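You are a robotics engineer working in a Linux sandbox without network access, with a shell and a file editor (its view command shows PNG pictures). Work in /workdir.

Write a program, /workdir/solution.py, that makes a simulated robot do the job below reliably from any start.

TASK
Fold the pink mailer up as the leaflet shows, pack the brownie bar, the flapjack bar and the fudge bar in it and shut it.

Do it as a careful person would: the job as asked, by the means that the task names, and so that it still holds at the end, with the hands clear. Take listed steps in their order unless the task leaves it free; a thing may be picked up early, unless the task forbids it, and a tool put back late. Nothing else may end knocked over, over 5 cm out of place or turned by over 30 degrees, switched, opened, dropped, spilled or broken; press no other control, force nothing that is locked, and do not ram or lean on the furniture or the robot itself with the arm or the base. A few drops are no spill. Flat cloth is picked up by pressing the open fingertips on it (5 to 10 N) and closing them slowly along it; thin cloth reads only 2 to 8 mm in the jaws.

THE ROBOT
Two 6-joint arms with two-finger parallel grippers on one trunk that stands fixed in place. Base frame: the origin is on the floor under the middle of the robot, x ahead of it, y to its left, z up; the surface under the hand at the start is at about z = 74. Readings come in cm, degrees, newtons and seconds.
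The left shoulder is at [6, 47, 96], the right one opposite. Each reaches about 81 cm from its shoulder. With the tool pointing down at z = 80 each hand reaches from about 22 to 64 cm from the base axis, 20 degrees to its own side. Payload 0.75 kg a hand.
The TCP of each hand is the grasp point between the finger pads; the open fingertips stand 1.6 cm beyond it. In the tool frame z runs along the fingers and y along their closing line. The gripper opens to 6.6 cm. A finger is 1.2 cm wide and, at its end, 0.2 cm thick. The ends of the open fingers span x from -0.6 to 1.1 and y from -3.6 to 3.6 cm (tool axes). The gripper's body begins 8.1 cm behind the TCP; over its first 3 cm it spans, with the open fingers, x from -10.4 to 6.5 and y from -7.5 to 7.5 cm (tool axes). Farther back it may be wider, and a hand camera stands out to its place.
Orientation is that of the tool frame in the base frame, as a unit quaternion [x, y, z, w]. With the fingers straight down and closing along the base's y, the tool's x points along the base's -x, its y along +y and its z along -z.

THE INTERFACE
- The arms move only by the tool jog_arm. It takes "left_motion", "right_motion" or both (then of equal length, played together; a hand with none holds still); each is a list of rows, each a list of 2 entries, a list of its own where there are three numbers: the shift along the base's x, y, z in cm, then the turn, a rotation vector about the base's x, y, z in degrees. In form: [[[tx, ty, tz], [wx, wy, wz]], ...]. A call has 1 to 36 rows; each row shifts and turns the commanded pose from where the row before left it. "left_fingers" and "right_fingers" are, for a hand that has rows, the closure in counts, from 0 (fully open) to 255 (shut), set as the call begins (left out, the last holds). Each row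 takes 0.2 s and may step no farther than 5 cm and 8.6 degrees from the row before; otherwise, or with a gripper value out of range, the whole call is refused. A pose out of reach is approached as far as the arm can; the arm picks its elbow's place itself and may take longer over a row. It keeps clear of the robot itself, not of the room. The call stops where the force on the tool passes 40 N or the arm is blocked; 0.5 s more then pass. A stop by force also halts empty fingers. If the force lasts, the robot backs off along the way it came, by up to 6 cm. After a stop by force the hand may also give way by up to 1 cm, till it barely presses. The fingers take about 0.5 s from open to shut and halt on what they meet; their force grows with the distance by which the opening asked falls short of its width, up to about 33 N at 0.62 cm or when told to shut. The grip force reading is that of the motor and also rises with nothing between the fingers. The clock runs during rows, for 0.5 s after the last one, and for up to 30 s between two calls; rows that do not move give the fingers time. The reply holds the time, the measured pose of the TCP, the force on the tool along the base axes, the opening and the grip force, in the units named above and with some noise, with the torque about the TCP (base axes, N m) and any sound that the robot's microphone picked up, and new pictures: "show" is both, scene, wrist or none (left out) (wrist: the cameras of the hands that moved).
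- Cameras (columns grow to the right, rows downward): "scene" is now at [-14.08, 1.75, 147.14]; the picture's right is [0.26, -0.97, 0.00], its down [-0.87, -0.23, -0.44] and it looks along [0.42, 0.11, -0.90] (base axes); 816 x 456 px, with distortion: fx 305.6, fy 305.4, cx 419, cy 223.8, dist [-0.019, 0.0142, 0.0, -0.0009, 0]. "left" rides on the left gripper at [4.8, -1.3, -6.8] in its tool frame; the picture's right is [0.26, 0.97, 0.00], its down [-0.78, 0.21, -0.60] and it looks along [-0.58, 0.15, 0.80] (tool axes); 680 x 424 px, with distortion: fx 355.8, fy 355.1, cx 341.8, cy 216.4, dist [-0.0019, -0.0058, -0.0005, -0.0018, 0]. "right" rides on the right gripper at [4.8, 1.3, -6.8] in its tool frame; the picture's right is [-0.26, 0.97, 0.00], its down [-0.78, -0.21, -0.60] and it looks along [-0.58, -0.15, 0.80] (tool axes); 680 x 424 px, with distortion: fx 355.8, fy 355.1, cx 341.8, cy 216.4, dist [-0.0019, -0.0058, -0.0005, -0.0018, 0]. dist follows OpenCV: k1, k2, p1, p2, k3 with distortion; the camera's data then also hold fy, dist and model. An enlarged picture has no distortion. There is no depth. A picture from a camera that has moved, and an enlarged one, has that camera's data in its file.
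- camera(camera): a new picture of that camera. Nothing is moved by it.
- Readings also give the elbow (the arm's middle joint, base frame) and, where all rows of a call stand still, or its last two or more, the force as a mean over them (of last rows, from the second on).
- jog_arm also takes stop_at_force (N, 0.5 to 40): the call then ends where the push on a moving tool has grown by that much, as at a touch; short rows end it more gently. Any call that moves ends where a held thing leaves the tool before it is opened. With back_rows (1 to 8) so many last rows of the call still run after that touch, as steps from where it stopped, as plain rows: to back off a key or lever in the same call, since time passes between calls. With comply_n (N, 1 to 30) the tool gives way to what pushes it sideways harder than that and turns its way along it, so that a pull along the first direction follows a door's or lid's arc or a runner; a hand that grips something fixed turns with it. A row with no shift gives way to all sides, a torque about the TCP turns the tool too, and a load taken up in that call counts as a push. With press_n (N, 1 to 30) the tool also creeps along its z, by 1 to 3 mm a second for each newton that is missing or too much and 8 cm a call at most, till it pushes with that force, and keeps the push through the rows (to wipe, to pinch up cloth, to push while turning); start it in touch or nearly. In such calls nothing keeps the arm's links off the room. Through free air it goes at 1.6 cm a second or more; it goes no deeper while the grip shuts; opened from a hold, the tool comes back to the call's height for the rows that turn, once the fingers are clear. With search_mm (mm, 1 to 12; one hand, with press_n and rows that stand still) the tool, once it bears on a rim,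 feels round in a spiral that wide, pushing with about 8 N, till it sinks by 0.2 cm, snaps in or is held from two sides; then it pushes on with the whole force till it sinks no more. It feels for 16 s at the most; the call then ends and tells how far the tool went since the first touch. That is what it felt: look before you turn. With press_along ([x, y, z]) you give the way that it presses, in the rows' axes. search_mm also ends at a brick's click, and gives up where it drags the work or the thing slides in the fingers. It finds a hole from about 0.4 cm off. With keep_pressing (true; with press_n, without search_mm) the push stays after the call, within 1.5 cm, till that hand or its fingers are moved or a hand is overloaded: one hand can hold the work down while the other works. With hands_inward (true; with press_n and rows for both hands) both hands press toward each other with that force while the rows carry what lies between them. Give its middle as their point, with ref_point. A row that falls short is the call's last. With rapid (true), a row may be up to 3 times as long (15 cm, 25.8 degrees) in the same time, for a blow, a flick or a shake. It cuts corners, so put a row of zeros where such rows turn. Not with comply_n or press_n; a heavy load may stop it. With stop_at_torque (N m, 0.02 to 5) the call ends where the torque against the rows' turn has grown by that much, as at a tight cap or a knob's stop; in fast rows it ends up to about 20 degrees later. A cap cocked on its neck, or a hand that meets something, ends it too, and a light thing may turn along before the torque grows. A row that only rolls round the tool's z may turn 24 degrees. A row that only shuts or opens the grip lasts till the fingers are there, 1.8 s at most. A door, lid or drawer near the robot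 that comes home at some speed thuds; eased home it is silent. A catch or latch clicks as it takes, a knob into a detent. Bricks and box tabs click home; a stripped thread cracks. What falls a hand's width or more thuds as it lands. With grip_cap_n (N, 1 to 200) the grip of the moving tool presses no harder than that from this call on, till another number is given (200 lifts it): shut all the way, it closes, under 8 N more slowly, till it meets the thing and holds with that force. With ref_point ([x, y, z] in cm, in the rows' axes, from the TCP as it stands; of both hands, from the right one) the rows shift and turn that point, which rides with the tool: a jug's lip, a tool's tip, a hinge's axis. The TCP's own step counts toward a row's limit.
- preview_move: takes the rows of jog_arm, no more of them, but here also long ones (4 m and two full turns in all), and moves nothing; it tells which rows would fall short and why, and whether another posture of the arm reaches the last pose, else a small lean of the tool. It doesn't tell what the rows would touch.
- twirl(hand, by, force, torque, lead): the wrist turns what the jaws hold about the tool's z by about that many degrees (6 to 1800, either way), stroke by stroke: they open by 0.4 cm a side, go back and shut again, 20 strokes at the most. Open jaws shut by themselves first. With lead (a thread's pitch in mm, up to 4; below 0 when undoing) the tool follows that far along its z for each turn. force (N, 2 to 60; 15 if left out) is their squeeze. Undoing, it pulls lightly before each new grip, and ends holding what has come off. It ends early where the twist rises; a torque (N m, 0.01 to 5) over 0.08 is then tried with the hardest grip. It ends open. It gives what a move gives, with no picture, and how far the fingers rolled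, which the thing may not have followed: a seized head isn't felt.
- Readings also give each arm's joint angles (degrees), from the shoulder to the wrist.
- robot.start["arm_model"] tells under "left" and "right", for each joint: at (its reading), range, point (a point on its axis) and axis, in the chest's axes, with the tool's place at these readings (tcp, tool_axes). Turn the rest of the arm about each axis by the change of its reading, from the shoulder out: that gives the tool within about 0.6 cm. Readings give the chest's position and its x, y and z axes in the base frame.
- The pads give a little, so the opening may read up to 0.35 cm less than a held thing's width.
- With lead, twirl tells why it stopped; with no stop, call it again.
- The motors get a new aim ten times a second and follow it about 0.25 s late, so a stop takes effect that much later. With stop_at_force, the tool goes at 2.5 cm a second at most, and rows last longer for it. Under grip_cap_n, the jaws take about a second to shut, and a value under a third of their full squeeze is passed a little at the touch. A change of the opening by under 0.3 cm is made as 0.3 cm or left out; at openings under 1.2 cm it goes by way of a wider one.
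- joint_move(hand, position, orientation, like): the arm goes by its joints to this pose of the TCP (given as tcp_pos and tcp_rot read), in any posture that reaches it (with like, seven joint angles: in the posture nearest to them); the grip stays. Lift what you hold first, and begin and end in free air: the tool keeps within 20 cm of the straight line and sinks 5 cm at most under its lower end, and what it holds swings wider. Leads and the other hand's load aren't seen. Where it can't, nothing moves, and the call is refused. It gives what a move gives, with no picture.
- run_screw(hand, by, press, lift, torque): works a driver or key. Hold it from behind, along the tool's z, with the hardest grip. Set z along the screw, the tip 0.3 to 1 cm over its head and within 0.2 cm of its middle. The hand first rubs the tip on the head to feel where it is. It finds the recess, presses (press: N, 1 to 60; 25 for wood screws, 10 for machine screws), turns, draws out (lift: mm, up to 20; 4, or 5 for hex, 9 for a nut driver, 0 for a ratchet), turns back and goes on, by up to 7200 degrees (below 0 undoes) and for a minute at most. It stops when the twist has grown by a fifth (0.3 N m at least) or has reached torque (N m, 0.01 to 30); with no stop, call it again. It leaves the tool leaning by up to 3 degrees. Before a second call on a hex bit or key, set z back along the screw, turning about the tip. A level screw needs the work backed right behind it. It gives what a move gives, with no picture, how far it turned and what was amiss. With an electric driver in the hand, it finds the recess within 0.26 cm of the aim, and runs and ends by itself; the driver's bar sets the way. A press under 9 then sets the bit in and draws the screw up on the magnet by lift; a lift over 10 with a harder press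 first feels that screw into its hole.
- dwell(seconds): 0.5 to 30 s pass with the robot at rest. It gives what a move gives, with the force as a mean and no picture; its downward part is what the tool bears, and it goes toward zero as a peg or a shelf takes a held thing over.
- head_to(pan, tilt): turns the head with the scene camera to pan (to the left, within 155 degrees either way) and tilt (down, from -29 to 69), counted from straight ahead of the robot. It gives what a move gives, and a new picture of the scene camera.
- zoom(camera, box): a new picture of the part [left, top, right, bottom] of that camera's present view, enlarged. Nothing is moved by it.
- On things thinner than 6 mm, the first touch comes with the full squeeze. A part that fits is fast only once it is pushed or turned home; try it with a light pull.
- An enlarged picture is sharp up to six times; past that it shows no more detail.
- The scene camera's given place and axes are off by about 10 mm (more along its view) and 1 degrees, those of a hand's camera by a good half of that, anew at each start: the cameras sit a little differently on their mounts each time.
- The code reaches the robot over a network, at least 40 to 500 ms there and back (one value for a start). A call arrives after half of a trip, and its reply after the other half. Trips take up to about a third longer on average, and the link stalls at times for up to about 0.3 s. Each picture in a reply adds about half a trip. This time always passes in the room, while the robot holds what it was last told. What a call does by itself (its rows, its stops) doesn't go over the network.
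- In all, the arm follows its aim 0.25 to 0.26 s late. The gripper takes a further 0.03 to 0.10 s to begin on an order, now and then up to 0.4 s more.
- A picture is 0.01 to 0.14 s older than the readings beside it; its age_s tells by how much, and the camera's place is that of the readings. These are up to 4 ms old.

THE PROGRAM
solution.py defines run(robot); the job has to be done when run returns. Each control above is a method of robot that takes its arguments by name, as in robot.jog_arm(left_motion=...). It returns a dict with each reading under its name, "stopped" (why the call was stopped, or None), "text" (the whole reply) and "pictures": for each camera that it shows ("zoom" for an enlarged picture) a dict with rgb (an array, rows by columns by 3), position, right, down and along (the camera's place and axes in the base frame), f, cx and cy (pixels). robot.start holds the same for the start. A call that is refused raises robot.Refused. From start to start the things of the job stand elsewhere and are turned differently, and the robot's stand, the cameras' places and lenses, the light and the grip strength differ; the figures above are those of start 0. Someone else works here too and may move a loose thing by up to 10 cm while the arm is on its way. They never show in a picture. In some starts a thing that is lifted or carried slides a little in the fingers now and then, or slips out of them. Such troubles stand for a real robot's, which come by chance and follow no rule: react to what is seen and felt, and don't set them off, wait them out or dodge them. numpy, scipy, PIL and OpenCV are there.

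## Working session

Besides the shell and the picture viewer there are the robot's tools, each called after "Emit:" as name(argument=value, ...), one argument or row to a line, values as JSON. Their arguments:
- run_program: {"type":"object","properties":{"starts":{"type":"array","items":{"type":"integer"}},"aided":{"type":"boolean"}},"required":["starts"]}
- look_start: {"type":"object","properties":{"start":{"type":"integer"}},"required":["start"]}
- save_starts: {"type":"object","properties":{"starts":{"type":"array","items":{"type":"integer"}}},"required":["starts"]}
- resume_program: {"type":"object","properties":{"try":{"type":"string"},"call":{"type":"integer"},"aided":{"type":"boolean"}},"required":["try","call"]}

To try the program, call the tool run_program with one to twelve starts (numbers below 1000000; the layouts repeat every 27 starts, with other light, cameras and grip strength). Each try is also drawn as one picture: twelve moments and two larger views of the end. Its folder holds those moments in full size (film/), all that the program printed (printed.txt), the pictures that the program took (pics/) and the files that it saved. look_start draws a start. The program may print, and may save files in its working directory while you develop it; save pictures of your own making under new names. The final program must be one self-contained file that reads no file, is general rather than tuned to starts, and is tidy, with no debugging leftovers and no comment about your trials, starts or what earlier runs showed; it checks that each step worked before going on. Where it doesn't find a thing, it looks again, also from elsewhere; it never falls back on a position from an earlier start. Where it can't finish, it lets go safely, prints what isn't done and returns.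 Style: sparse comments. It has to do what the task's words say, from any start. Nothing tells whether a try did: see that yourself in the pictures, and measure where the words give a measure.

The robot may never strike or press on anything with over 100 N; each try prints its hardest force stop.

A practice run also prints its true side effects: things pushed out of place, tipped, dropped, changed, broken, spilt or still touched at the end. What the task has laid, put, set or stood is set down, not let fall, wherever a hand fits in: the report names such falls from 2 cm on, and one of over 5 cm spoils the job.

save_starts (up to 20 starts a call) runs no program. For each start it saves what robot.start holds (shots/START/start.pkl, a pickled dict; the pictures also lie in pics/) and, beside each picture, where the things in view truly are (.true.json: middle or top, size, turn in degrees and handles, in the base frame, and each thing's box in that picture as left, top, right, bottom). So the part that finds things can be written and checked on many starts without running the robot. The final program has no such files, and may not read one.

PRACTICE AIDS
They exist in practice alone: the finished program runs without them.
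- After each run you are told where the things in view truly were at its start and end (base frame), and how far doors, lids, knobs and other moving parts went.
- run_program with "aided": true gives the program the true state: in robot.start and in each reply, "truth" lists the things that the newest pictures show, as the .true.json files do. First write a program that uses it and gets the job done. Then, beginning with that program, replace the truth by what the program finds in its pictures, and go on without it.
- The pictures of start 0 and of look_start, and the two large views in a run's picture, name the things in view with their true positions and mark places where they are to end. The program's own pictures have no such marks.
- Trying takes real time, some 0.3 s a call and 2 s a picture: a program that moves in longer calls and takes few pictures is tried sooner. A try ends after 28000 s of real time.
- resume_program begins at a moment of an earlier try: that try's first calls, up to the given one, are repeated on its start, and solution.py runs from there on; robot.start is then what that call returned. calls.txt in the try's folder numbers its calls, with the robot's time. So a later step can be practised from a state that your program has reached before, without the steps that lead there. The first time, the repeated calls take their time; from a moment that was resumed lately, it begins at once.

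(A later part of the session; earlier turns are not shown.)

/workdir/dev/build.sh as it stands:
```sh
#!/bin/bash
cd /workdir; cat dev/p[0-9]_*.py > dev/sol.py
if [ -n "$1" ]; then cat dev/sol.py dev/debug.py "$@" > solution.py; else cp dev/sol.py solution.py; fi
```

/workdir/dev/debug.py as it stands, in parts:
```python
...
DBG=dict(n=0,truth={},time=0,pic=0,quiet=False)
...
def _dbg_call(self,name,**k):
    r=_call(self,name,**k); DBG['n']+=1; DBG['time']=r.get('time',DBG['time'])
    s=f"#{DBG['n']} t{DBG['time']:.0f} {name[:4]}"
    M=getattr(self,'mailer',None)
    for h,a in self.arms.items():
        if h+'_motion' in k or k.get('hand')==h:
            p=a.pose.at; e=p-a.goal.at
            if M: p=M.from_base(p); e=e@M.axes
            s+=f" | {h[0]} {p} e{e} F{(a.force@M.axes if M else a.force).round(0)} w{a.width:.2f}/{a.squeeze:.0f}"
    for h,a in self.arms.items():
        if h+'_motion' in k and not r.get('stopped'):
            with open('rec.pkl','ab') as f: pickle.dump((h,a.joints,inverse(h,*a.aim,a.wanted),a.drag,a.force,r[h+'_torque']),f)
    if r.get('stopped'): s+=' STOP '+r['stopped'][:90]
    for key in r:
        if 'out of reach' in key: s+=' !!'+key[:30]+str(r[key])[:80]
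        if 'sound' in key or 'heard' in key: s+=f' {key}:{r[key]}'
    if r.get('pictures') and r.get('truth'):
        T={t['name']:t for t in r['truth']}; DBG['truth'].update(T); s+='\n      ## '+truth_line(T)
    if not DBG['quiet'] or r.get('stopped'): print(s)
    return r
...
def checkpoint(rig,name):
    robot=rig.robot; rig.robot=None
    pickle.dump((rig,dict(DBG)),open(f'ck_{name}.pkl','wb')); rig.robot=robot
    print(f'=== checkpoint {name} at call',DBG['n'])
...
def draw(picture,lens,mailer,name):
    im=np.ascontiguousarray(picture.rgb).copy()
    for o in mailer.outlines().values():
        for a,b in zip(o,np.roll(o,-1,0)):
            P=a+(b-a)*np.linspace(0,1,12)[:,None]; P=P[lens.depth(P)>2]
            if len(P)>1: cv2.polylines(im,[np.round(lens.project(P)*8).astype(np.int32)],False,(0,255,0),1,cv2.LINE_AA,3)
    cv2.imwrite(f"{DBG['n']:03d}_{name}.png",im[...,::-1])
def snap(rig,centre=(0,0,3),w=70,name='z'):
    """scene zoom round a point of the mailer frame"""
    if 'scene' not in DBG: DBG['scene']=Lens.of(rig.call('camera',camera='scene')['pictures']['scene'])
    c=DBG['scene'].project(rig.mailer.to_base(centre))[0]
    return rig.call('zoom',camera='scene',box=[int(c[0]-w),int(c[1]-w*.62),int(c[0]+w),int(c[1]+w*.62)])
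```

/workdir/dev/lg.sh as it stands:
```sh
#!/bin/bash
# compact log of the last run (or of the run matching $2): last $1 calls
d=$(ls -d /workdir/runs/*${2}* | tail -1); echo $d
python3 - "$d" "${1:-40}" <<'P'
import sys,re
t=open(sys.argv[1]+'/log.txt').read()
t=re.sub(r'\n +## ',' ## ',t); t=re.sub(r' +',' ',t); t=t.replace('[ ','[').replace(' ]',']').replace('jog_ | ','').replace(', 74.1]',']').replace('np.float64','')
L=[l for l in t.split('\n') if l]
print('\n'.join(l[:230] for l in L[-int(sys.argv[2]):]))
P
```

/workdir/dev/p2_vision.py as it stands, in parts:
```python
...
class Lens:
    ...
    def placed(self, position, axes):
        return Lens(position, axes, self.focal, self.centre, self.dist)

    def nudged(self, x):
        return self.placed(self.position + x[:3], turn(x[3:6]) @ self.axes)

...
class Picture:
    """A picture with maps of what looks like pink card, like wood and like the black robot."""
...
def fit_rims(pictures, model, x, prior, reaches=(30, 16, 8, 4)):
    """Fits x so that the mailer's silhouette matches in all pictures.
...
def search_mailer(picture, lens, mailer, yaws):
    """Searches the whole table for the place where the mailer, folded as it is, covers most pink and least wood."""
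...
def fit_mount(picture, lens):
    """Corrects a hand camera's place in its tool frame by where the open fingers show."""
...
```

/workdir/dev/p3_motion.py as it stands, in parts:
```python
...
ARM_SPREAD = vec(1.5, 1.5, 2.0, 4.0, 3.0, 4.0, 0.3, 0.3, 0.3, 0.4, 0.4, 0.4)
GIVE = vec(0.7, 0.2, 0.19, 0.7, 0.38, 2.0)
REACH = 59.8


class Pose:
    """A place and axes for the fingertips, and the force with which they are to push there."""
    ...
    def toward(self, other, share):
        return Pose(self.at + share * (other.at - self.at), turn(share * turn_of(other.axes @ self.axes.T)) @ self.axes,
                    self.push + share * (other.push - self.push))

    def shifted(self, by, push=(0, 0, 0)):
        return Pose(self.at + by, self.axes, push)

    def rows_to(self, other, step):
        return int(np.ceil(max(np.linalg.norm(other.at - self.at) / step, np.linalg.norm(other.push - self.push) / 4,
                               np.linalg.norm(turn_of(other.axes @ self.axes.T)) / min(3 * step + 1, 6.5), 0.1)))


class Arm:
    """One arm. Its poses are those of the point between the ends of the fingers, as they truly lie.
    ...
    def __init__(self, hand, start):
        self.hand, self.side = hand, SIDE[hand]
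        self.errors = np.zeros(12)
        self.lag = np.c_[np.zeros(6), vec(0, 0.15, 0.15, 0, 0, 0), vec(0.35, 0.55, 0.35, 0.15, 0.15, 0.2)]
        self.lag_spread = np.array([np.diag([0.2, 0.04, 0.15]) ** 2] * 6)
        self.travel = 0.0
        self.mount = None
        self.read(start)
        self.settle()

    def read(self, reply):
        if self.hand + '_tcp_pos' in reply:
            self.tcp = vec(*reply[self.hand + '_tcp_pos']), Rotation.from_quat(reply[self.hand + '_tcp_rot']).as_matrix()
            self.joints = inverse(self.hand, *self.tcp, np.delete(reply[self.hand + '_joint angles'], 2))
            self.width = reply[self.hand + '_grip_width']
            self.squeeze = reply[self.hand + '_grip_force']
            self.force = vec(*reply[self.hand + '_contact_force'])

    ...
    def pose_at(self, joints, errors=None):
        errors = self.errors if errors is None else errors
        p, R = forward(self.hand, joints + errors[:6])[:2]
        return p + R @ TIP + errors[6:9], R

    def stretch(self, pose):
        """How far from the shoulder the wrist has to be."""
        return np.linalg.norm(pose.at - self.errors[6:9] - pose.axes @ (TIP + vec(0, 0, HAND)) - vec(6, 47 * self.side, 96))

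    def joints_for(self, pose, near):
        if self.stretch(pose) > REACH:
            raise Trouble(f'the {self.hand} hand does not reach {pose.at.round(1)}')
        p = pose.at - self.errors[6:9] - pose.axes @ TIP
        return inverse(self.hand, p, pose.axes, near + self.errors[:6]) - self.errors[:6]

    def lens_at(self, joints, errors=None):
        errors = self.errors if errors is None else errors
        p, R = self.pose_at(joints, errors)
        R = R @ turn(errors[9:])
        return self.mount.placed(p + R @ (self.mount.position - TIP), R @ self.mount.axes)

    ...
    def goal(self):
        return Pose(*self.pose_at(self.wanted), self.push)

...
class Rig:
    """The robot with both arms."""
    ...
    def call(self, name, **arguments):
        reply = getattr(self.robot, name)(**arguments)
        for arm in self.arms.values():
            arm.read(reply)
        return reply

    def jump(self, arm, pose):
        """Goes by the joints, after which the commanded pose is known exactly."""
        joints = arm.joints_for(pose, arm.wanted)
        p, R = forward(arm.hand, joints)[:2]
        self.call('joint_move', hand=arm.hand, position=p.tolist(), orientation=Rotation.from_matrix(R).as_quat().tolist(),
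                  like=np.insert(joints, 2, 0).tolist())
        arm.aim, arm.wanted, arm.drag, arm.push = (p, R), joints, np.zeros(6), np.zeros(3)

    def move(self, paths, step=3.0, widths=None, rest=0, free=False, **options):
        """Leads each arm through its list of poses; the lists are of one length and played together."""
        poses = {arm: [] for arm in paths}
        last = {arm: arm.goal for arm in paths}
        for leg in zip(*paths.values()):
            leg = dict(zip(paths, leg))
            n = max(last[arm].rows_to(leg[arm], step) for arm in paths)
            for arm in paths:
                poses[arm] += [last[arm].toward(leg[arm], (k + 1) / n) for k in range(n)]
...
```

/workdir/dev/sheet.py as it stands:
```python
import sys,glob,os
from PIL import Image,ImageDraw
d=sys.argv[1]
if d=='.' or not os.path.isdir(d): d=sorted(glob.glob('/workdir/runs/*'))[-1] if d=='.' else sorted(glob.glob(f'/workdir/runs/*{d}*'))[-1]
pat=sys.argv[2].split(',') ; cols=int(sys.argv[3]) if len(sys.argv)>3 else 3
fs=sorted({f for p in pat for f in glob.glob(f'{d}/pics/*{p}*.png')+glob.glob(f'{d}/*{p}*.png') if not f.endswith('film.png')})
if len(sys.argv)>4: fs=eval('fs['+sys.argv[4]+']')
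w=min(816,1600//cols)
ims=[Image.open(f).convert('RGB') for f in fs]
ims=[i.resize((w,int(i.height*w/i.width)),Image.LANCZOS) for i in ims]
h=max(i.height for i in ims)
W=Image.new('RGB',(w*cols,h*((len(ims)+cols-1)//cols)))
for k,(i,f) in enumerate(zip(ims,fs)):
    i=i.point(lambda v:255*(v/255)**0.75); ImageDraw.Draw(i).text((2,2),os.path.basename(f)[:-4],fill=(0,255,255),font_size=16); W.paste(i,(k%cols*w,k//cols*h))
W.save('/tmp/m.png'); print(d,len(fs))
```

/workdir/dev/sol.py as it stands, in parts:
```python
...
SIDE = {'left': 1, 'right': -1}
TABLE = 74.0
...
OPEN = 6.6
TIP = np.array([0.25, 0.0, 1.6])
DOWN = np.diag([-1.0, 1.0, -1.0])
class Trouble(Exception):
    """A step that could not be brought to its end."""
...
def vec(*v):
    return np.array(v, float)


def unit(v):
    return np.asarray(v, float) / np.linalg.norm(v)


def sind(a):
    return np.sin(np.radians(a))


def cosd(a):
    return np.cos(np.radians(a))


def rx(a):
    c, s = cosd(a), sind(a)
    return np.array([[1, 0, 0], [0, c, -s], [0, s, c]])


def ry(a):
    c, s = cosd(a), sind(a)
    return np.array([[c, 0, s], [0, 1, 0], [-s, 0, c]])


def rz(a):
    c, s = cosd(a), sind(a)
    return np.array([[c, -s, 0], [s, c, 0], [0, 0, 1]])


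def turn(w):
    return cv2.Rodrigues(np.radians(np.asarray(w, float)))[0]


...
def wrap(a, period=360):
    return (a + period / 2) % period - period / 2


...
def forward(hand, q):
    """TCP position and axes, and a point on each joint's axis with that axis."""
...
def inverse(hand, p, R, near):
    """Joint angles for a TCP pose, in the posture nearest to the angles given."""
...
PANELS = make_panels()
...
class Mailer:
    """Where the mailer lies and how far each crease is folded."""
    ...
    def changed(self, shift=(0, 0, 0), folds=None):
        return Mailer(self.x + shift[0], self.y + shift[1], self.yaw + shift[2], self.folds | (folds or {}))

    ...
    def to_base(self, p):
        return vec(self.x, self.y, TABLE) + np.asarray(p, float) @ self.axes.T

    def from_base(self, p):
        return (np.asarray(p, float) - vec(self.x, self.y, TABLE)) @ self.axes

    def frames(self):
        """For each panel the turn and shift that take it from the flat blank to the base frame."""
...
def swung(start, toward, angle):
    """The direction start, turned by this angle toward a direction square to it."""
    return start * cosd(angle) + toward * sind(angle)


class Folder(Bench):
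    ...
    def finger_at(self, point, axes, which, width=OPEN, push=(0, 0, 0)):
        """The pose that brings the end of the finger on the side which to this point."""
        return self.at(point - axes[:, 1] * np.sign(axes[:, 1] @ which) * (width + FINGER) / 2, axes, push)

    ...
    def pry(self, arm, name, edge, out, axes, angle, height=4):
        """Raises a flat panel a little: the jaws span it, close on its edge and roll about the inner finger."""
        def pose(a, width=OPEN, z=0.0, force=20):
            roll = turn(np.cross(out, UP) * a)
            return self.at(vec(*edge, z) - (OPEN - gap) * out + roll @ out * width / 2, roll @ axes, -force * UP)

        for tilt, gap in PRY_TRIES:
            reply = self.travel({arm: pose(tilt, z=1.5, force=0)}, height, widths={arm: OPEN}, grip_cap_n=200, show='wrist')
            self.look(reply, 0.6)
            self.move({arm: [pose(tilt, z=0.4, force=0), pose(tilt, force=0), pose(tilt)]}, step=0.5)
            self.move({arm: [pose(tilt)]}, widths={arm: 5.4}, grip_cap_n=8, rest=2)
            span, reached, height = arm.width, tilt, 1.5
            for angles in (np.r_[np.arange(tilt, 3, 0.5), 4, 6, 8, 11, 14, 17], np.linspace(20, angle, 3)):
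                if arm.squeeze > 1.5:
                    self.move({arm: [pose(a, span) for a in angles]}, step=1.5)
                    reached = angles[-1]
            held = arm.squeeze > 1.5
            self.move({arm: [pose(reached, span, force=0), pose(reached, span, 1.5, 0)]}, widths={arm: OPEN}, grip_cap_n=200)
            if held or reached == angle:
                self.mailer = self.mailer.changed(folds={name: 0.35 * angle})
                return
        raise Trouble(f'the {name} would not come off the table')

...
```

```bash
cd /workdir; python3 - <<'E'
p='dev/p3_motion.py'; s=open(p).read()
s=s.replace("REACH = 59.8\n","REACH = 59.8\nPARK = vec(16, -28, 120)\n")
s=s.replace("""        self.errors = np.zeros(12)
""","""        self.errors = self.calibrated = np.zeros(12)
""")
s=s.replace('''    def lens_at(self, joints, errors=None):''','''    def posture_for(self, path):
        """Joint angles for a path's first pose, with the wrist turned the way that leaves it room all along the path."""
        def room(joints):
            least = 12
            for a, b in zip(path, path[1:] + path[-1:]):
                for share in np.linspace(0, 1, a.rows_to(b, 3) + 1):
                    q = joints = self.joints_for(a.toward(b, share), joints)
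                    least = min(least, 172 - abs(q[3]), 172 - abs(q[5]), 2 * abs(q[4] + self.errors[4]) - 20, 122 - q[4], 101 + q[4])
            return least + 2 * (joints[4] * self.wanted[4] > 0)

        true = self.joints_for(path[0], self.wanted) + self.errors[:6]
        flipped = true * vec(1, 1, 1, 1, -1, 1) + vec(0, 0, 0, 180, 0, 180)
        return max((wrap(q - self.errors[:6]) for q in (true, flipped)), key=room)

    def lens_at(self, joints, errors=None):''')
a=s.index("    def jump(self, arm, pose):"); b=s.index("    def move(self")
s=s[:a]+'''    def jump(self, arm, joints):
        """Goes by the joints, after which the commanded pose is known exactly."""
        p, R = forward(arm.hand, joints)[:2]
        self.call('joint_move', hand=arm.hand, position=p.tolist(), orientation=Rotation.from_matrix(R).as_quat().tolist(),
                  like=np.insert(joints, 2, 0).tolist())
        arm.aim, arm.wanted, arm.drag, arm.push = (p, R), joints, np.zeros(6), np.zeros(3)

    def park(self, arm):
        if np.abs(arm.wanted[:3] - PARK).max() > 3:
            self.jump(arm, np.r_[PARK, arm.wanted[3:]])

    def go(self, arm, path):
        """Goes to where a path begins. Where the wrist has to turn far, it does so out at the side."""
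        joints = arm.posture_for(path)
        if np.abs(joints - arm.wanted)[3:].max() > 60:
            self.park(arm)
            self.jump(arm, np.r_[PARK, joints[3:]])
        self.jump(arm, joints)

'''+s[b:]
open(p,'w').write(s)
E
cat > dev/p4_survey.py <<'E'


# ---------------------------------------------------------------- finding things

FIRST_VIEWS = ((3, 14, 18, 0, 10, -25), (4, 14, 11, 8, 20, 10), (8, 16, 9, 0, 5, 60))
CLOSE_VIEWS = ((6, 12, 8, -15, 0, -60), (8, 26, 8, 20, 50, -110), (16, 13, 8, 15, 0, -90), (7, 22, 8, -10, 55, 30),
               (14, 12, 8, 10, 0, 75), (23, 18, 8, -25, 55, 135))
SCENE_SPREAD = vec(1, 1, 1.5, 1, 1, 1)
DRIFT_SPREAD = vec(0.06, 0.06, 0.06, 0.15, 0.15, 0.15)


def leaning(x, y, roll=0):
    """Tool axes with the wrist leaning by x away from the robot and by y to the left."""
    return rx(-y) @ ry(x) @ rz(roll) @ DOWN


class Bench(Rig):
    """The robot and what it knows of the table."""

    def __init__(self, robot):
        super().__init__(robot)
        self.mailer = Mailer(32, 0, 0)
        self.scene_error = np.zeros(6)
        self.views, self.lays = [], []

    def find_mounts(self, pictures):
        for arm in self.arms.values():
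            picture, (p, R) = Picture(pictures[arm.hand]), arm.tcp
            arm.mount = fit_mount(picture, picture.lens.placed((picture.lens.position - p) @ R, R.T @ picture.lens.axes))[0]

    def overview(self):
        """A picture of the whole table with the arms out of the way."""
        for arm in self.arms.values():
            self.park(arm)
        picture = Picture(self.call('head_to', pan=0, tilt=48)['pictures']['scene'])
        picture.lens = picture.lens.nudged(self.scene_error)
        return picture

    def find_mailer(self):
        picture = self.overview()
        score, found = search_mailer(picture, picture.lens, self.mailer, range(-180, 180, 5))
        if score < 0.4:
            raise Trouble('the mailer is not to be seen')
        x = fit_rims([picture], lambda x: [(picture.lens, found.changed(x))], np.zeros(3), lambda x: x / 3, (10, 6, 3))[0]
        self.mailer = found.changed(x)
        print('   found', score, vec(self.mailer.x, self.mailer.y, self.mailer.yaw))

    def calibrate(self, views, reaches):
        """Finds the arms' errors and the flat blank's exact place from all the hands' pictures of it."""
        arms = list(self.arms.values())
        self.lays.append(self.mailer)
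        for n in range(len(views)):
            paths = {}
            for k, arm in enumerate(arms):
                x, y, z, pitch, lean, roll = views[n - k]
                at = vec(max(self.mailer.x + x, 33), np.clip(self.mailer.y, -5, 5) + arm.side * y, TABLE + z)
                paths[arm] = [Pose(at + vec(0, arm.side * k, 2 * k), leaning(pitch, arm.side * lean, arm.side * roll)) for k in (1.5, 0)]
                self.go(arm, paths[arm])
            reply = self.move(paths, rest=1, free=True, show='wrist')
            self.views += [(k, len(self.lays) - 1, arm.joints, Picture(reply['pictures'][arm.hand])) for k, arm in enumerate(arms)]

        def model(x):
            lays = [lay.changed(x[24 + 3 * n:]) for n, lay in enumerate(self.lays)]
            return [(arms[k].lens_at(joints, x[12 * k:12 * k + 12]), lays[n]) for k, n, joints, _ in self.views]

        spread = np.r_[ARM_SPREAD, ARM_SPREAD, [2.5, 2.5, 3] * len(self.lays)]
        x = np.r_[arms[0].calibrated, arms[1].calibrated, [0, 0, 0] * len(self.lays)]
        x, counts = fit_rims([view[3] for view in self.views], model, x, lambda x: x / spread, reaches)
        self.lays = [lay.changed(x[24 + 3 * n:]) for n, lay in enumerate(self.lays)]
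        self.mailer = self.lays[-1]
        for k, arm in enumerate(arms):
            arm.errors = arm.calibrated = x[12 * k:12 * k + 12]
        print(x, counts, vec(self.mailer.x, self.mailer.y, self.mailer.yaw))

    def look(self, reply, moved=0.3, folds=()):
        """Corrects the mailer's place and the folds named by the hands' pictures."""
        arms = [arm for arm in self.arms.values() if arm.hand in reply['pictures']]
        pictures = [Picture(reply['pictures'][arm.hand]) for arm in arms]
        n = 6 * len(arms)

        def mailer(x):
            return self.mailer.changed(x[n:n + 3], {name: self.mailer.folds[name] + a for name, a in zip(folds, x[n + 3:])})

        def errors(x, k):
            return arms[k].calibrated + np.r_[np.zeros(6), x[6 * k:6 * k + 6]]

        def model(x):
            folded = mailer(x)
            return [(arm.lens_at(arm.joints, errors(x, k)), folded) for k, arm in enumerate(arms)]

        spread = np.r_[np.tile(DRIFT_SPREAD, len(arms)), moved, moved, 3 * moved, [15] * len(folds)]
        reaches = (40, 24, 12, 6, 3) if moved > 0.5 or folds else (24, 12, 6, 3)
        x, counts = fit_rims(pictures, model, np.zeros(len(spread)), lambda x: x / spread, reaches)
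        for arm, picture, (lens, m) in zip(arms, pictures, model(x)):
            draw(picture, lens, m, 'fit_' + arm.hand)
        for k, arm in enumerate(arms):
            arm.errors = errors(x, k)
        self.mailer = mailer(x)
        print('   look', x[n:n + 3], 'arm', x[:3], counts, {k: round(self.mailer.folds[k], 1) for k in folds}, vec(self.mailer.x, self.mailer.y, self.mailer.yaw))
        return counts
E
cat > dev/p5_fold.py <<'E'


# ---------------------------------------------------------------- handling card

EX, EY, UP = np.eye(3)
FINGER = 0.16
PRY_TRIES = ((-1.3, 0.35), (-1.6, 0.45), (-1.0, 0.3), (-2.0, 0.35), (-1.3, 0.55), (-0.6, 0.4), (-1.5, 0.25), (-2.4, 0.45))
DRAG_SPOTS = ((0, 20), (4, 20), (4, 13), (0, 13), (4, 7), (9, 13), (9, 7), (15, 7), (19, 12), (22, 7))


def swung(start, toward, angle):
    """The direction start, turned by this angle toward a direction square to it."""
    return start * cosd(angle) + toward * sind(angle)


class Folder(Bench):

    def at(self, point, axes, push=(0, 0, 0), mailer=None):
        mailer = mailer or self.mailer
        return Pose(mailer.to_base(point), mailer.axes @ axes, mailer.axes @ vec(*push))

    def finger_at(self, point, axes, which, width=OPEN, push=(0, 0, 0)):
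        """The pose that brings the end of the finger on the side which to this point."""
        return self.at(point - axes[:, 1] * np.sign(axes[:, 1] @ which) * (width + FINGER) / 2, axes, push)

    def where(self, arm):
        return self.mailer.from_base(arm.pose.at)

    def approach(self, paths, widths, off=5.0, **options):
        """Brings each hand along its fingers to where its path begins, and takes pictures there."""
        leads = {arm: [path[0].shifted(-off * path[0].axes[:, 2]), path[0]] for arm, path in paths.items()}
        for arm, path in paths.items():
            self.go(arm, leads[arm] + path[1:])
        return self.move(leads, widths=widths, rest=1, free=True, show='wrist', grip_cap_n=200, **options)

    def withdraw(self, *arms, by=6.0, **options):
        return self.move({arm: [arm.goal.shifted(np.zeros(3)), arm.goal.shifted(-by * arm.goal.axes[:, 2])] for arm in arms}, **options)

    def press(self, spots, force=12):
        """Presses each hand's shut fingers on its spot, given as a point and tool axes."""
        self.move({arm: [self.at((*point, 0.6), axes), self.at((*point, 0.1), axes), self.at((*point, 0.1), axes, -force * UP)]
                   for arm, (point, axes) in spots.items()}, step=0.5)

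    def drag(self, target, spots):
        """Slides the mailer over the table under both hands' fingertips."""
        def poses(share, z, force=0):
            there = self.mailer.changed(share * vec(target.x - self.mailer.x, target.y - self.mailer.y, wrap(target.yaw - self.mailer.yaw)))
            return {arm: self.at((*point, z), axes, -force * UP, there) for arm, (point, axes) in spots.items()}

        def paths(*stages):
            return {arm: [stage[arm] for stage in stages] for arm in spots}

        self.look(self.approach(paths(poses(0, 3), poses(0, 0), poses(1, 0)), dict.fromkeys(spots, 0)), 1.0)
        self.press(spots, 6)
        self.move(paths(*[poses(share, 0.1, 6) for share in np.linspace(0.2, 1, 5)]), step=1.0)
        goals = poses(1, 0.1, 6)
        for _ in range(2):
            self.move({arm: [arm.goal.shifted((goals[arm].at - arm.pose.at) * vec(1, 1, 0), goals[arm].push)] for arm in spots}, step=0.5)
        reply = self.move(paths(poses(1, 0.1, 6), poses(1, 0.6), poses(1, 7)), step=1.5, rest=1, show='wrist')
        self.mailer = Mailer(target.x, target.y, target.yaw, self.mailer.folds)
        self.look(reply, 1.5)

    def flat_spots(self, target):
        """The two spots on the flat blank that lie farthest apart and stay in reach while it is dragged."""
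        left, right = self.arms.values()

        def fit(pair):
            poses = [[self.at((*point, 0), DOWN, mailer=mailer) for point in pair] for mailer in (self.mailer, target)]
            return min(min(a.at[0] - 26.5, b.at[0] - 26.5, a.at[1] - b.at[1] - 18, 57 - left.stretch(a), 57 - right.stretch(b), 0)
                       for a, b in poses) * 10 + np.linalg.norm(np.subtract(*pair))

        pair = max(itertools.product(DRAG_SPOTS, [(x, -y) for x, y in DRAG_SPOTS]), key=fit)
        return {left: (pair[0], DOWN), right: (pair[1], DOWN)}

    def pry(self, arm, name, edge, out, axes, angle):
        """Raises a flat panel a little: the jaws span it, close on its edge and roll about the inner finger."""
        def pose(a, width=OPEN, z=0.0, force=20):
            roll = turn(np.cross(out, UP) * a)
            return self.at(vec(*edge, z) - (OPEN - gap) * out + roll @ out * width / 2, roll @ axes, -force * UP)

        for tilt, gap in PRY_TRIES:
            self.look(self.approach({arm: [pose(tilt, z=1.5, force=0), pose(angle)]}, {arm: OPEN}, 3), 0.6)
            self.move({arm: [pose(tilt, z=0.4, force=0), pose(tilt, force=0), pose(tilt)]}, step=0.5)
            self.move({arm: [pose(tilt)]}, widths={arm: OPEN - gap - 0.9}, grip_cap_n=8, rest=2)
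            span, reached = arm.width, tilt
            for angles in (np.r_[np.arange(tilt, 3, 0.5), 4, 6, 8, 11, 14, 17], np.linspace(20, angle, 3)):
                if arm.squeeze > 1.5:
                    self.move({arm: [pose(a, span) for a in angles]}, step=1.5)
                    reached = angles[-1]
            held = arm.squeeze > 1.5
            self.move({arm: [pose(reached, span, force=0), pose(reached, span, 1.5, 0), pose(reached / 2, span, 5, 0)]},
                      widths={arm: OPEN}, grip_cap_n=200)
            if held or reached == angle:
                self.mailer = self.mailer.changed(folds={name: 0.35 * angle})
                return
        raise Trouble(f'the {name} would not come off the table')
E
python3 - <<'E'
p='/workdir/dev/debug.py'; s=open(p).read()
s+='''
# ---- clearance warnings for every motion, by the believed mailer
def _loft(secs,d):
    P=[]
    for a,b in zip(secs,secs[1:]):
        a,b=np.array(a,float),np.array(b,float)
        for t in np.linspace(0,1,int(abs(a[0]-b[0])/d)+2):
            z,x0,x1,y0,y1=a+(b-a)*t
            xs=np.linspace(x0,x1,int(abs(x1-x0)/d)+2); ys=np.linspace(y0,y1,int(abs(y1-y0)/d)+2)
            P+=[(x,y,z) for x in xs for y in (y0,y1)]+[(x,y,z) for y in ys for x in (x0,x1)]
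    return np.array(P)
_F=_loft([(1.6,-.25,.75,0,.16),(-4,-2.2,2.45,.48,2.5),(-5.2,-2.7,2.8,.58,2.55),(-7.3,-2.5,2.5,.65,2.6)],1.0)
_B={'rail':_loft([(-7.3,-2.5,2,-7.5,7.5),(-10,-2.5,2,-7.5,7.5)],1.4),'d405':_loft([(-9,-10.4,-6,-2.1,2.1),(-13.5,-10.4,-2.5,-2.1,2.1)],1.4),
 'cam':_loft([(-7.5,3.5,6.5,-2.9,2.9),(-9.7,2,6.5,-2.9,2.9)],1.4),'body':_loft([(-10,-3,3,-3.5,3.5),(-23,-3,3,-3.5,3.5)],1.8)}
def _cloud(arm,q,w,fingers):
    p,R=arm.pose_at(q); parts=dict(_B)
    if fingers: parts['fing']=np.r_[_F+[0,w/2,0],_F*[1,-1,1]-[0,w/2,0]]
    C={k:(v-TIP)@R.T+p for k,v in parts.items()}
    pts=forward(arm.hand,q+arm.errors[:6])[2]; d=unit(pts[4]-pts[2]); a=unit(np.cross(d,UP)); b=np.cross(d,a)
    C['fore']=np.array([pts[2]+d*t+3*(a*cosd(k)+b*sind(k)) for t in range(0,31,3) for k in range(0,360,45)])
    return C
def _pd(P,R,t,outline):
    q=(P-t)@R; q=q[np.abs(q[:,2])<2]
    if not len(q): return 9
    a=np.array(outline,float); b=np.roll(a,-1,0); ab=b-a
    u=np.clip(((q[:,None,:2]-a)*ab).sum(2)/(ab*ab).sum(1),0,1)
    d=np.linalg.norm(q[:,None,:2]-(a+u[...,None]*ab),axis=2).min(1)
    cr=((a[:,1]>q[:,None,1])!=(b[:,1]>q[:,None,1]))&(q[:,None,0]<ab[:,0]*(q[:,None,1]-a[:,1])/(ab[:,1]+1e-12)+a[:,0])
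    d[cr.sum(1)%2==1]=0
    return np.hypot(d,q[:,2]).min()
def check_motion(rig,arm,Q,fingers,lim=1.0):
    from scipy.spatial import cKDTree
    other=[a for a in rig.arms.values() if a is not arm][0]
    tree=cKDTree(np.concatenate(list(_cloud(other,other.wanted,other.width,True).values())))
    fr={n:f for n,f in rig.mailer.frames().items() if f[0][2,2]<0.9999}; out={}
    for q in Q:
        for k,P in _cloud(arm,q,arm.width,fingers).items():
            d={'table':P[:,2].min()-TABLE,'plate':np.hypot(np.maximum(P[:,0]-17.3,0),np.maximum(P[:,2]-83.3,0)).min()-1,'other':tree.query(P,distance_upper_bound=4)[0].min()-1.5}
            d.update({n:_pd(P,*f,PANELS[n][3]) for n,f in fr.items()})
            for n,v in d.items(): out[k,n]=min(out.get((k,n),9),v)
    s=' '.join(f"{a}/{b.replace('right ','r.').replace('left ','l.')}={v:.1f}" for (a,b),v in sorted(out.items(),key=lambda kv:kv[1]) if v<lim)
    Q=np.array(Q)
    if np.abs(Q[:,[3,5]]).max()>171 or Q[:,4].max()>123 or Q[:,4].min()<-102: s+=f' LIMIT {Q[:,3:].min(0).round()} {Q[:,3:].max(0).round()}'
    if not fingers and np.abs(Q[:,4]).min()<12: s+=' SINGULAR'
    if s: print('   near',arm.hand[0],'jump' if fingers else 'rows',s)
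_jump=Rig.jump
def _dbg_jump(self,arm,joints):
    if DBG.get('check'): check_motion(self,arm,[arm.wanted+(joints-arm.wanted)*t for t in np.linspace(0,1,int(np.abs(joints-arm.wanted).max()/3)+2)],True)
    _jump(self,arm,joints)
Rig.jump=_dbg_jump
_row=Arm.row
def _dbg_row(self,pose):
    r=_row(self,pose); self.__dict__.setdefault('trace',[]).append(self.wanted); return r
Arm.row=_dbg_row
_move=Rig.move
def _dbg_move(self,paths,*a,**k):
    for arm in paths: arm.trace=[]
    r=_move(self,paths,*a,**k)
    if DBG.get('check'):
        for arm in paths: check_motion(self,arm,arm.trace[::2]+arm.trace[-1:],False,0.6)
    return r
Rig.move=_dbg_move
class Dry:
    """a robot that does just what it is told, for checking paths offline"""
    def __init__(s,rig): s.rig=rig; s.w={h:6.6 for h in SIDE}; s.q={h:a.wanted for h,a in rig.arms.items()}
    def reply(s):
        r=dict(stopped=None,pictures={})
        for h,q in s.q.items():
            p,R=forward(h,q)[:2]
            r.update({h+'_tcp_pos':p,h+'_tcp_rot':Rotation.from_matrix(R).as_quat(),h+'_joint angles':np.insert(q,2,0),h+'_grip_width':s.w[h],h+'_grip_force':5,h+'_contact_force':[0,0,0],h+'_torque':[0,0,0]})
        return r
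    def joint_move(s,hand,like,**k): s.q[hand]=np.delete(like,2); return s.reply()
    def jog_arm(s,**k):
        for h,a in s.rig.arms.items():
            if h+'_motion' in k: s.q[h]=a.wanted
            if h+'_fingers' in k: s.w[h]=6.6*(1-k[h+'_fingers']/255)
        return s.reply()
    def __getattr__(s,n): return lambda **k: s.reply()
def dry(cls,mailer):
    global print,snap
    print=builtins.print; snap=lambda *a,**k:None
    class S: start=pickle.load(open('/workdir/shots/26/start.pkl','rb'))
    g=cls(S); g.mailer=mailer; DBG.update(check=True,quiet=True)
    for a in g.arms.values(): a.wanted=np.r_[PARK,0,80,0]; a.learn_lag=lambda:None
    g.robot=Dry(g); g.look=lambda *a,**k:[100]
    return g
'''
s=s.replace("""    for h,a in self.arms.items():
        if h+'_motion' in k and not r.get('stopped'):
            with open('rec.pkl','ab') as f: pickle.dump((h,a.joints,inverse(h,*a.aim,a.wanted),a.drag,a.force,r[h+'_torque']),f)
""","")
s=s.replace("if not DBG['quiet'] or r.get('stopped'): print(s)","if r.get('stopped') or not DBG['quiet'] and name!='joint_move': print(s)")
open(p,'w').write(s)
E
cat > /tmp/e.py <<'E'
def run(robot):
    g=Folder(robot); L,R=g.arms.values(); DBG['check']=True
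    DBG['truth'].update({t['name']:t for t in robot.start['truth']})
    g.find_mounts(robot.start['pictures'])
    g.find_mailer()
    g.calibrate(FIRST_VIEWS,(70,50,35,24,16,8))
    target=Mailer(27,4,0)
    g.drag(target,g.flat_spots(target))
    g.calibrate(CLOSE_VIEWS,(24,16,8,4))
    g.views=[]
    g.park(R)
    checkpoint(g,'a')
    g.pry(L,'left wing',(18.6,14.35),EY,DOWN,28)
    snap(g,(18,10,0))
    checkpoint(g,'b')
E
dev/build.sh /tmp/e.py
```

```text
(no output)
```

Emit:
run_program(
  starts=[26],
  aided=true,
)

```text
start 26: the program ran to its end; ended at 175 s after 76 calls; force stops 1, the hardest at 40 N; side effects: none; picture: runs/034_start26/film.png
truly, at the start (base frame, cm): pink mailer middle [31.5, -3.0, 74.1], turned -87.0 degrees; brownie bar middle [32.6, 32.6, 74.9], turned 144.0 degrees; pink mailer inside top [31.9, -2.9, 74.2], turned -87.0 degrees; flapjack bar middle [30.5, -34.2, 74.8], turned 31.0 degrees; fudge bar middle [51.3, -31.8, 74.8], turned 109.0 degrees; pink mailer left outer wall middle [30.9, 9.8, 74.1], turned to 0.0 degrees (shut 90.0, open 0.0); pink mailer left back ear middle [40.1, 9.5, 74.1], turned to 0.0 degrees (shut 90.0, open 0.0); pink mailer left wall top middle [30.7, 13.2, 74.1], turned to 0.0 degrees (shut 90.0, open 0.0); pink mailer left inner wall middle [30.6, 16.6, 74.1], turned to 0.0 degrees (shut 90.0, open 0.0); pink mailer back wall middle [40.8, -2.5, 74.1], turned to -0.0 degrees (shut 90.0, open 0.0); pink mailer left front ear middle [21.8, 8.6, 74.1], turned to -0.0 degrees (shut 90.0, open 0.0); pink mailer left lid wing middle [49.6, 9.1, 74.1], turned to 0.0 degrees (shut 90.0, open 0.0); pink mailer right inner wall middle [32.5, -22.6, 74.1], turned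 to 0.0 degrees (shut 90.0, open 0.0); pink mailer right wall top middle [32.3, -19.2, 74.1], turned to 0.0 degrees (shut 90.0, open 0.0); pink mailer front wall middle [22.3, -3.4, 74.1], turned to 0.0 degrees (shut 90.0, open 0.0); pink mailer right outer wall middle [32.2, -15.7, 74.1], turned to 0.0 degrees (shut 90.0, open 0.0)
truly, at the end (base frame, cm): pink mailer middle [28.5, 2.6, 74.1], turned -89.0 degrees; brownie bar middle [32.6, 32.6, 74.9], turned 144.0 degrees; pink mailer inside top [28.9, 2.6, 74.2], turned -89.0 degrees; flapjack bar middle [30.5, -34.2, 74.8], turned 31.0 degrees; fudge bar middle [51.3, -31.8, 74.8], turned 109.0 degrees; pink mailer left lid wing middle [46.9, 14.2, 74.4], turned to 6.3 degrees (shut 90.0, open 0.0); pink mailer lid middle [47.0, 3.0, 74.1], turned to 0.0 degrees (shut 90.0, open 0.0); pink mailer left back ear middle [37.4, 14.9, 74.1], turned to 0.1 degrees (shut 90.0, open 0.0); pink mailer tuck flap middle [55.9, 3.3, 74.1], turned to 0.1 degrees (shut 90.0, open 0.0); pink mailer back wall middle [37.8, 2.8, 74.1], turned to -0.0 degrees (shut 90.0, open 0.0); pink mailer left outer wall middle [28.2, 15.4, 74.1], turned to -0.0 degrees (shut 90.0, open 0.0); pink mailer left wall top middle [28.1, 18.8, 74.1], turned to -0.0 degrees (shut 90.0, open 0.0); pink mailer right lid wing middle [47.4, -8.1, 74.1], turned to 0.0 degrees (shut 90.0, open 0.0); pink mailer left inner wall middle [28.1, 22.2, 74.1], turned to 0.0 degrees (shut 90.0, open 0.0); pink mailer right back ear middle [37.9, -9.2, 74.1], turned to 0.0 degrees (shut 90.0, open 0.0); pink mailer right outer wall middle [28.8, -10.2, 74.1], turned to 0.0 degrees (shut 90.0, open 0.0)
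truly, parts that move: pink mailer left outer wall turns from 90 (shut) to 0 (open) degrees: 0 at the start, 0 to 0 on the way, -0 at the end; pink mailer left back ear turns from 90 (shut) to 0 (open) degrees: 0 at the start, 0 to 0.1 on the way, 0.1 at the end; pink mailer left wall top turns from 90 (shut) to 0 (open) degrees: 0 at the start, 0 to 0 on the way, -0 at the end; pink mailer left inner wall turns from 90 (shut) to 0 (open) degrees: 0 at the start, 0 to 0 on the way, 0 at the end; pink mailer back wall turns from 90 (shut) to 0 (open) degrees: -0 at the start, -0 to -0 on the way, -0 at the end; pink mailer left front ear turns from 90 (shut) to 0 (open) degrees: -0 at the start, -0 to -0 on the way, 0 at the end; pink mailer left lid wing turns from 90 (shut) to 0 (open) degrees: 0 at the start, 0 to 21 on the way, 6.3 at the end; pink mailer right inner wall turns from 90 (shut) to 0 (open) degrees: 0 at the start, 0 to 0.1 on the way, 0.1 at the end
```

```bash
cd /workdir; dev/lg.sh 70
```

```text
/workdir/runs/034_start26
#3 t5 head ## [[31.5, -3.0] 3 t0] 
 found 0.87217283 [33.09 -2.51 2.44]
#6 t11 l [3.29 13.93 17.63] e[-0.3 0.07 -0.37] F[-8. 8. -0.] w6.60/0 | r [7.24 -16.27 8.8] e[-0.07 0.05 -0.2] F[-7. -5. 3.] w6.60/0 ## [[31.5, -3.0] 3 t0] 
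#11 t20 l [4.76 13.82 11.11] e[0.16 -0. 0.11] F[-9. 8. 2.] w6.60/0 | r [2.58 -14.15 18.06] e[0.18 -0.04 0.06] F[2. 1. 4.] w6.60/0 ## [[31.5, -3.0] 3 t0] 
#16 t30 l [8.77 15.65 9.22] e[0.1 0.01 0.22] F[-8. 9. 0.] w6.60/0 | r [3.41 -14.17 11.1] e[0.01 -0.01 0.1] F[-8. -6. 3.] w6.60/0 ## [[31.5, -3.0] 3 t0] 
[1.45 0.22 -0.03 -5.51 1.38 -3.4 -0.03 -0.37 -0.11 0.1 0.48 0.05 -0.04 -0.11 0. -0.8 2.57 -1.09 0.05 0.37 -0.24 -0.19 0.38 -0.02 -1.85 -0.23 -0.11] [93, 53, 76, 91, 25, 69] [31.24 -2.74 2.33]
#19 t37 l [0.17 19.82 2.94] e[0.17 -0.18 -0.06] F[1. 0. 3.] w0.00/24 | r [3.87 -20.36 3.05] e[-0.13 -0.36 0.05] F[2. 1. 4.] w0.00/24 ## [[31.5, -3.0] 3 t0] 
 look [0.1 -0.04 -0.32] arm [-0. 0.07 0.02] [6, 11] {} [31.34 -2.78 2.01]
#20 t40 l [0.09 19.95 0.13] e[0.09 -0.05 0.03] F[-6. 6. 8.] w0.00/24 | r [3.83 -20.4 0.04] e[-0.17 -0.4 -0.06] F[-6. -5. 12.] w0.00/24
#21 t43 l [-3.33 26.82 0.15] e[0.07 -0.1 0.05] F[6. -8. -2.] w0.00/24 | r [-0.49 -13.55 0.02] e[0.31 -0.34 -0.08] F[-5. -8. 6.] w0.00/24
#22 t44 l [-3.41 26.94 0.15] e[0.05 -0.07 0.05] F[6. -8. -1.] w0.00/24 | r [-0.73 -13.3 0.02] e[0.39 -0.44 -0.08] F[-3. -10. 6.] w0.00/24
#23 t45 l [-3.41 26.95 0.15] e[0.03 -0.03 0.05] F[4. -5. -1.] w0.00/24 | r [-0.73 -13.27 0.01] e[0.46 -0.5 -0.09] F[-5. -10. 9.] w0.00/23
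#24 t48 l [-3.29 27.05 7.01] e[0.1 0.13 0.01] F[-0. 1. -6.] w0.00/24 | r [-0.79 -13.27 6.88] e[0.02 -0.06 -0.12] F[0. 0. -6.] w0.00/24 ## [[28.6, 2.6] 1 t0] 
 look [1.37 -1.25 0.32] arm [-0. 0.08 0.01] [6, 13] {} [28.37 2.75 0.32]
#29 t59 l [5.97 11.97 7.97] e[-0.1 -0. -0.03] F[-6. 8. 1.] w0.00/24 | r [22.7 -18.35 8.17] e[-0.2 -0.22 0.17] F[-8. -4. 5.] w0.00/24 ## [[28.6, 2.6] 1 t0] 
#36 t76 l [7.86 26.1 7.89] e[-0.28 0.14 -0.11] F[-8. 1. 5.] w0.00/24 | r [6.06 -11.68 7.94] e[0.13 0.35 -0.06] F[-5. -9. 3.] w0.00/24 ## [[28.6, 2.6] 1 t0] 
#43 t92 l [15.95 12.78 8.16] e[-0.12 -0.13 0.16] F[-14. 10. 1.] w0.00/24 | r [8. -26. 7.99] e[0.14 0.05 -0.01] F[-7. -3. 4.] w0.00/24 ## [[28.6, 2.6] 1 t0] 
#50 t107 l [7.27 22.18 7.99] e[0.15 0.22 -0.01] F[-6. 1. 5.] w0.00/24 | r [15.82 -12.95 7.95] e[-0.11 0.13 -0.05] F[-15. -13. 1.] w0.00/24 ## [[28.6, 2.6] 1 t0] 
#57 t124 l [13.87 11.57 7.9] e[-0.2 -0.35 -0.1] F[-11. 9. 2.] w0.00/24 | r [6.91 -21.96 7.83] e[0.04 0.07 -0.17] F[-5. -4. 5.] w0.00/24 ## [[28.6, 2.6] 1 t0] 
#64 t140 l [23.14 17.95 7.91] e[0.04 0.08 -0.09] F[-8. 3. 6.] w0.00/24 | r [14.03 -12.1 8.18] e[0.1 -0.03 0.18] F[-12. -12. 1.] w0.00/24 ## [[28.6, 2.6] 1 t0] 
[1.68 0.33 -0.32 -5.55 1.89 -3.1 -0.04 -0.38 -0.1 0.3 0.2 -0.01 -0.08 0.03 0.05 -0.86 2.73 -1.18 0.04 0.38 -0.04 -0.3 0.35 0. -0.15 -0.13 0.1 -0.21 -0.11 0.62] [93, 44, 76, 91, 24, 70, 38, 51, 114, 33, 44, 67, 45, 28, 38, 71, 84, 
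=== checkpoint a at call 65
#69 t158 l [18.68 11.44 1.49] e[0.08 0.04 0.06] F[-0. 1. 3.] w6.60/0 ## [[28.6, 2.6] 1 t0] 
 look [0.04 0.05 -0.15] arm [-0. -0. 0.03] [32] {} [28.2 2.69 0.78]
#70 t160 l [18.7 11.31 0.05] e[0.1 -0.09 0.13] F[-8. 7. 21.] w6.56/0
#71 t167 l [18.71 11.16 0.05] e[0.11 -0.24 0.13] F[-1. 2. 20.] w6.19/7
#72 t170 l [18.73 10.98 1.09] e[0.13 -0.08 0.18] F[-7. 7. 18.] w6.12/6
#73 t172 l [18.5 10.65 1.71] e[-0.1 -0.18 0.26] F[-15. 15. 2.] w5.41/0 STOP stopped in row 3 (left hand): the force on the tool passed its limit at 40 N (the readings
#74 t174 l [19.04 10.81 6.43] e[0.44 -0.3 0.68] F[14. -14. -4.] w6.60/0
#75 t174 came ## [[28.5, 2.6] 1 t0] lw=6.3
#76 t174 zoom ## [[28.5, 2.6] 1 t0] lw=6.3
=== checkpoint b at call 76
```

```bash
cd /workdir; ls dev; ls runs | tail -2; python3 dev/sheet.py . fit_left,zoom 2; grep -n "STOP" runs/034_start26/log.txt | cut -c1-260; grep -m3 -n "" runs/034_start26/calls.txt; sed -n 73,74p runs/034_start26/calls.txt | cut -c1-300
```

```text
build.sh
clear.py
debug.py
kin.py
lg.sh
lib0.py
p1_geom.py
p2_vision.py
p3_motion.py
p4_survey.py
p5_fold.py
py
sheet.py
sol.py
033_start26
034_start26
/workdir/runs/034_start26 4
41:#73 t172 jog_ | l [18.5  10.65  1.71] e[-0.1  -0.18  0.26] F[-15.  15.   2.] w5.41/0 STOP stopped in row 3 (left hand): the force on the tool passed its limit at 40 N (the readings
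1:1 2.2 s joint_move
2:2 3.9 s joint_move
3:3 5.4 s head_to
73 172.5 s jog_arm
74 174.3 s jog_arm
```

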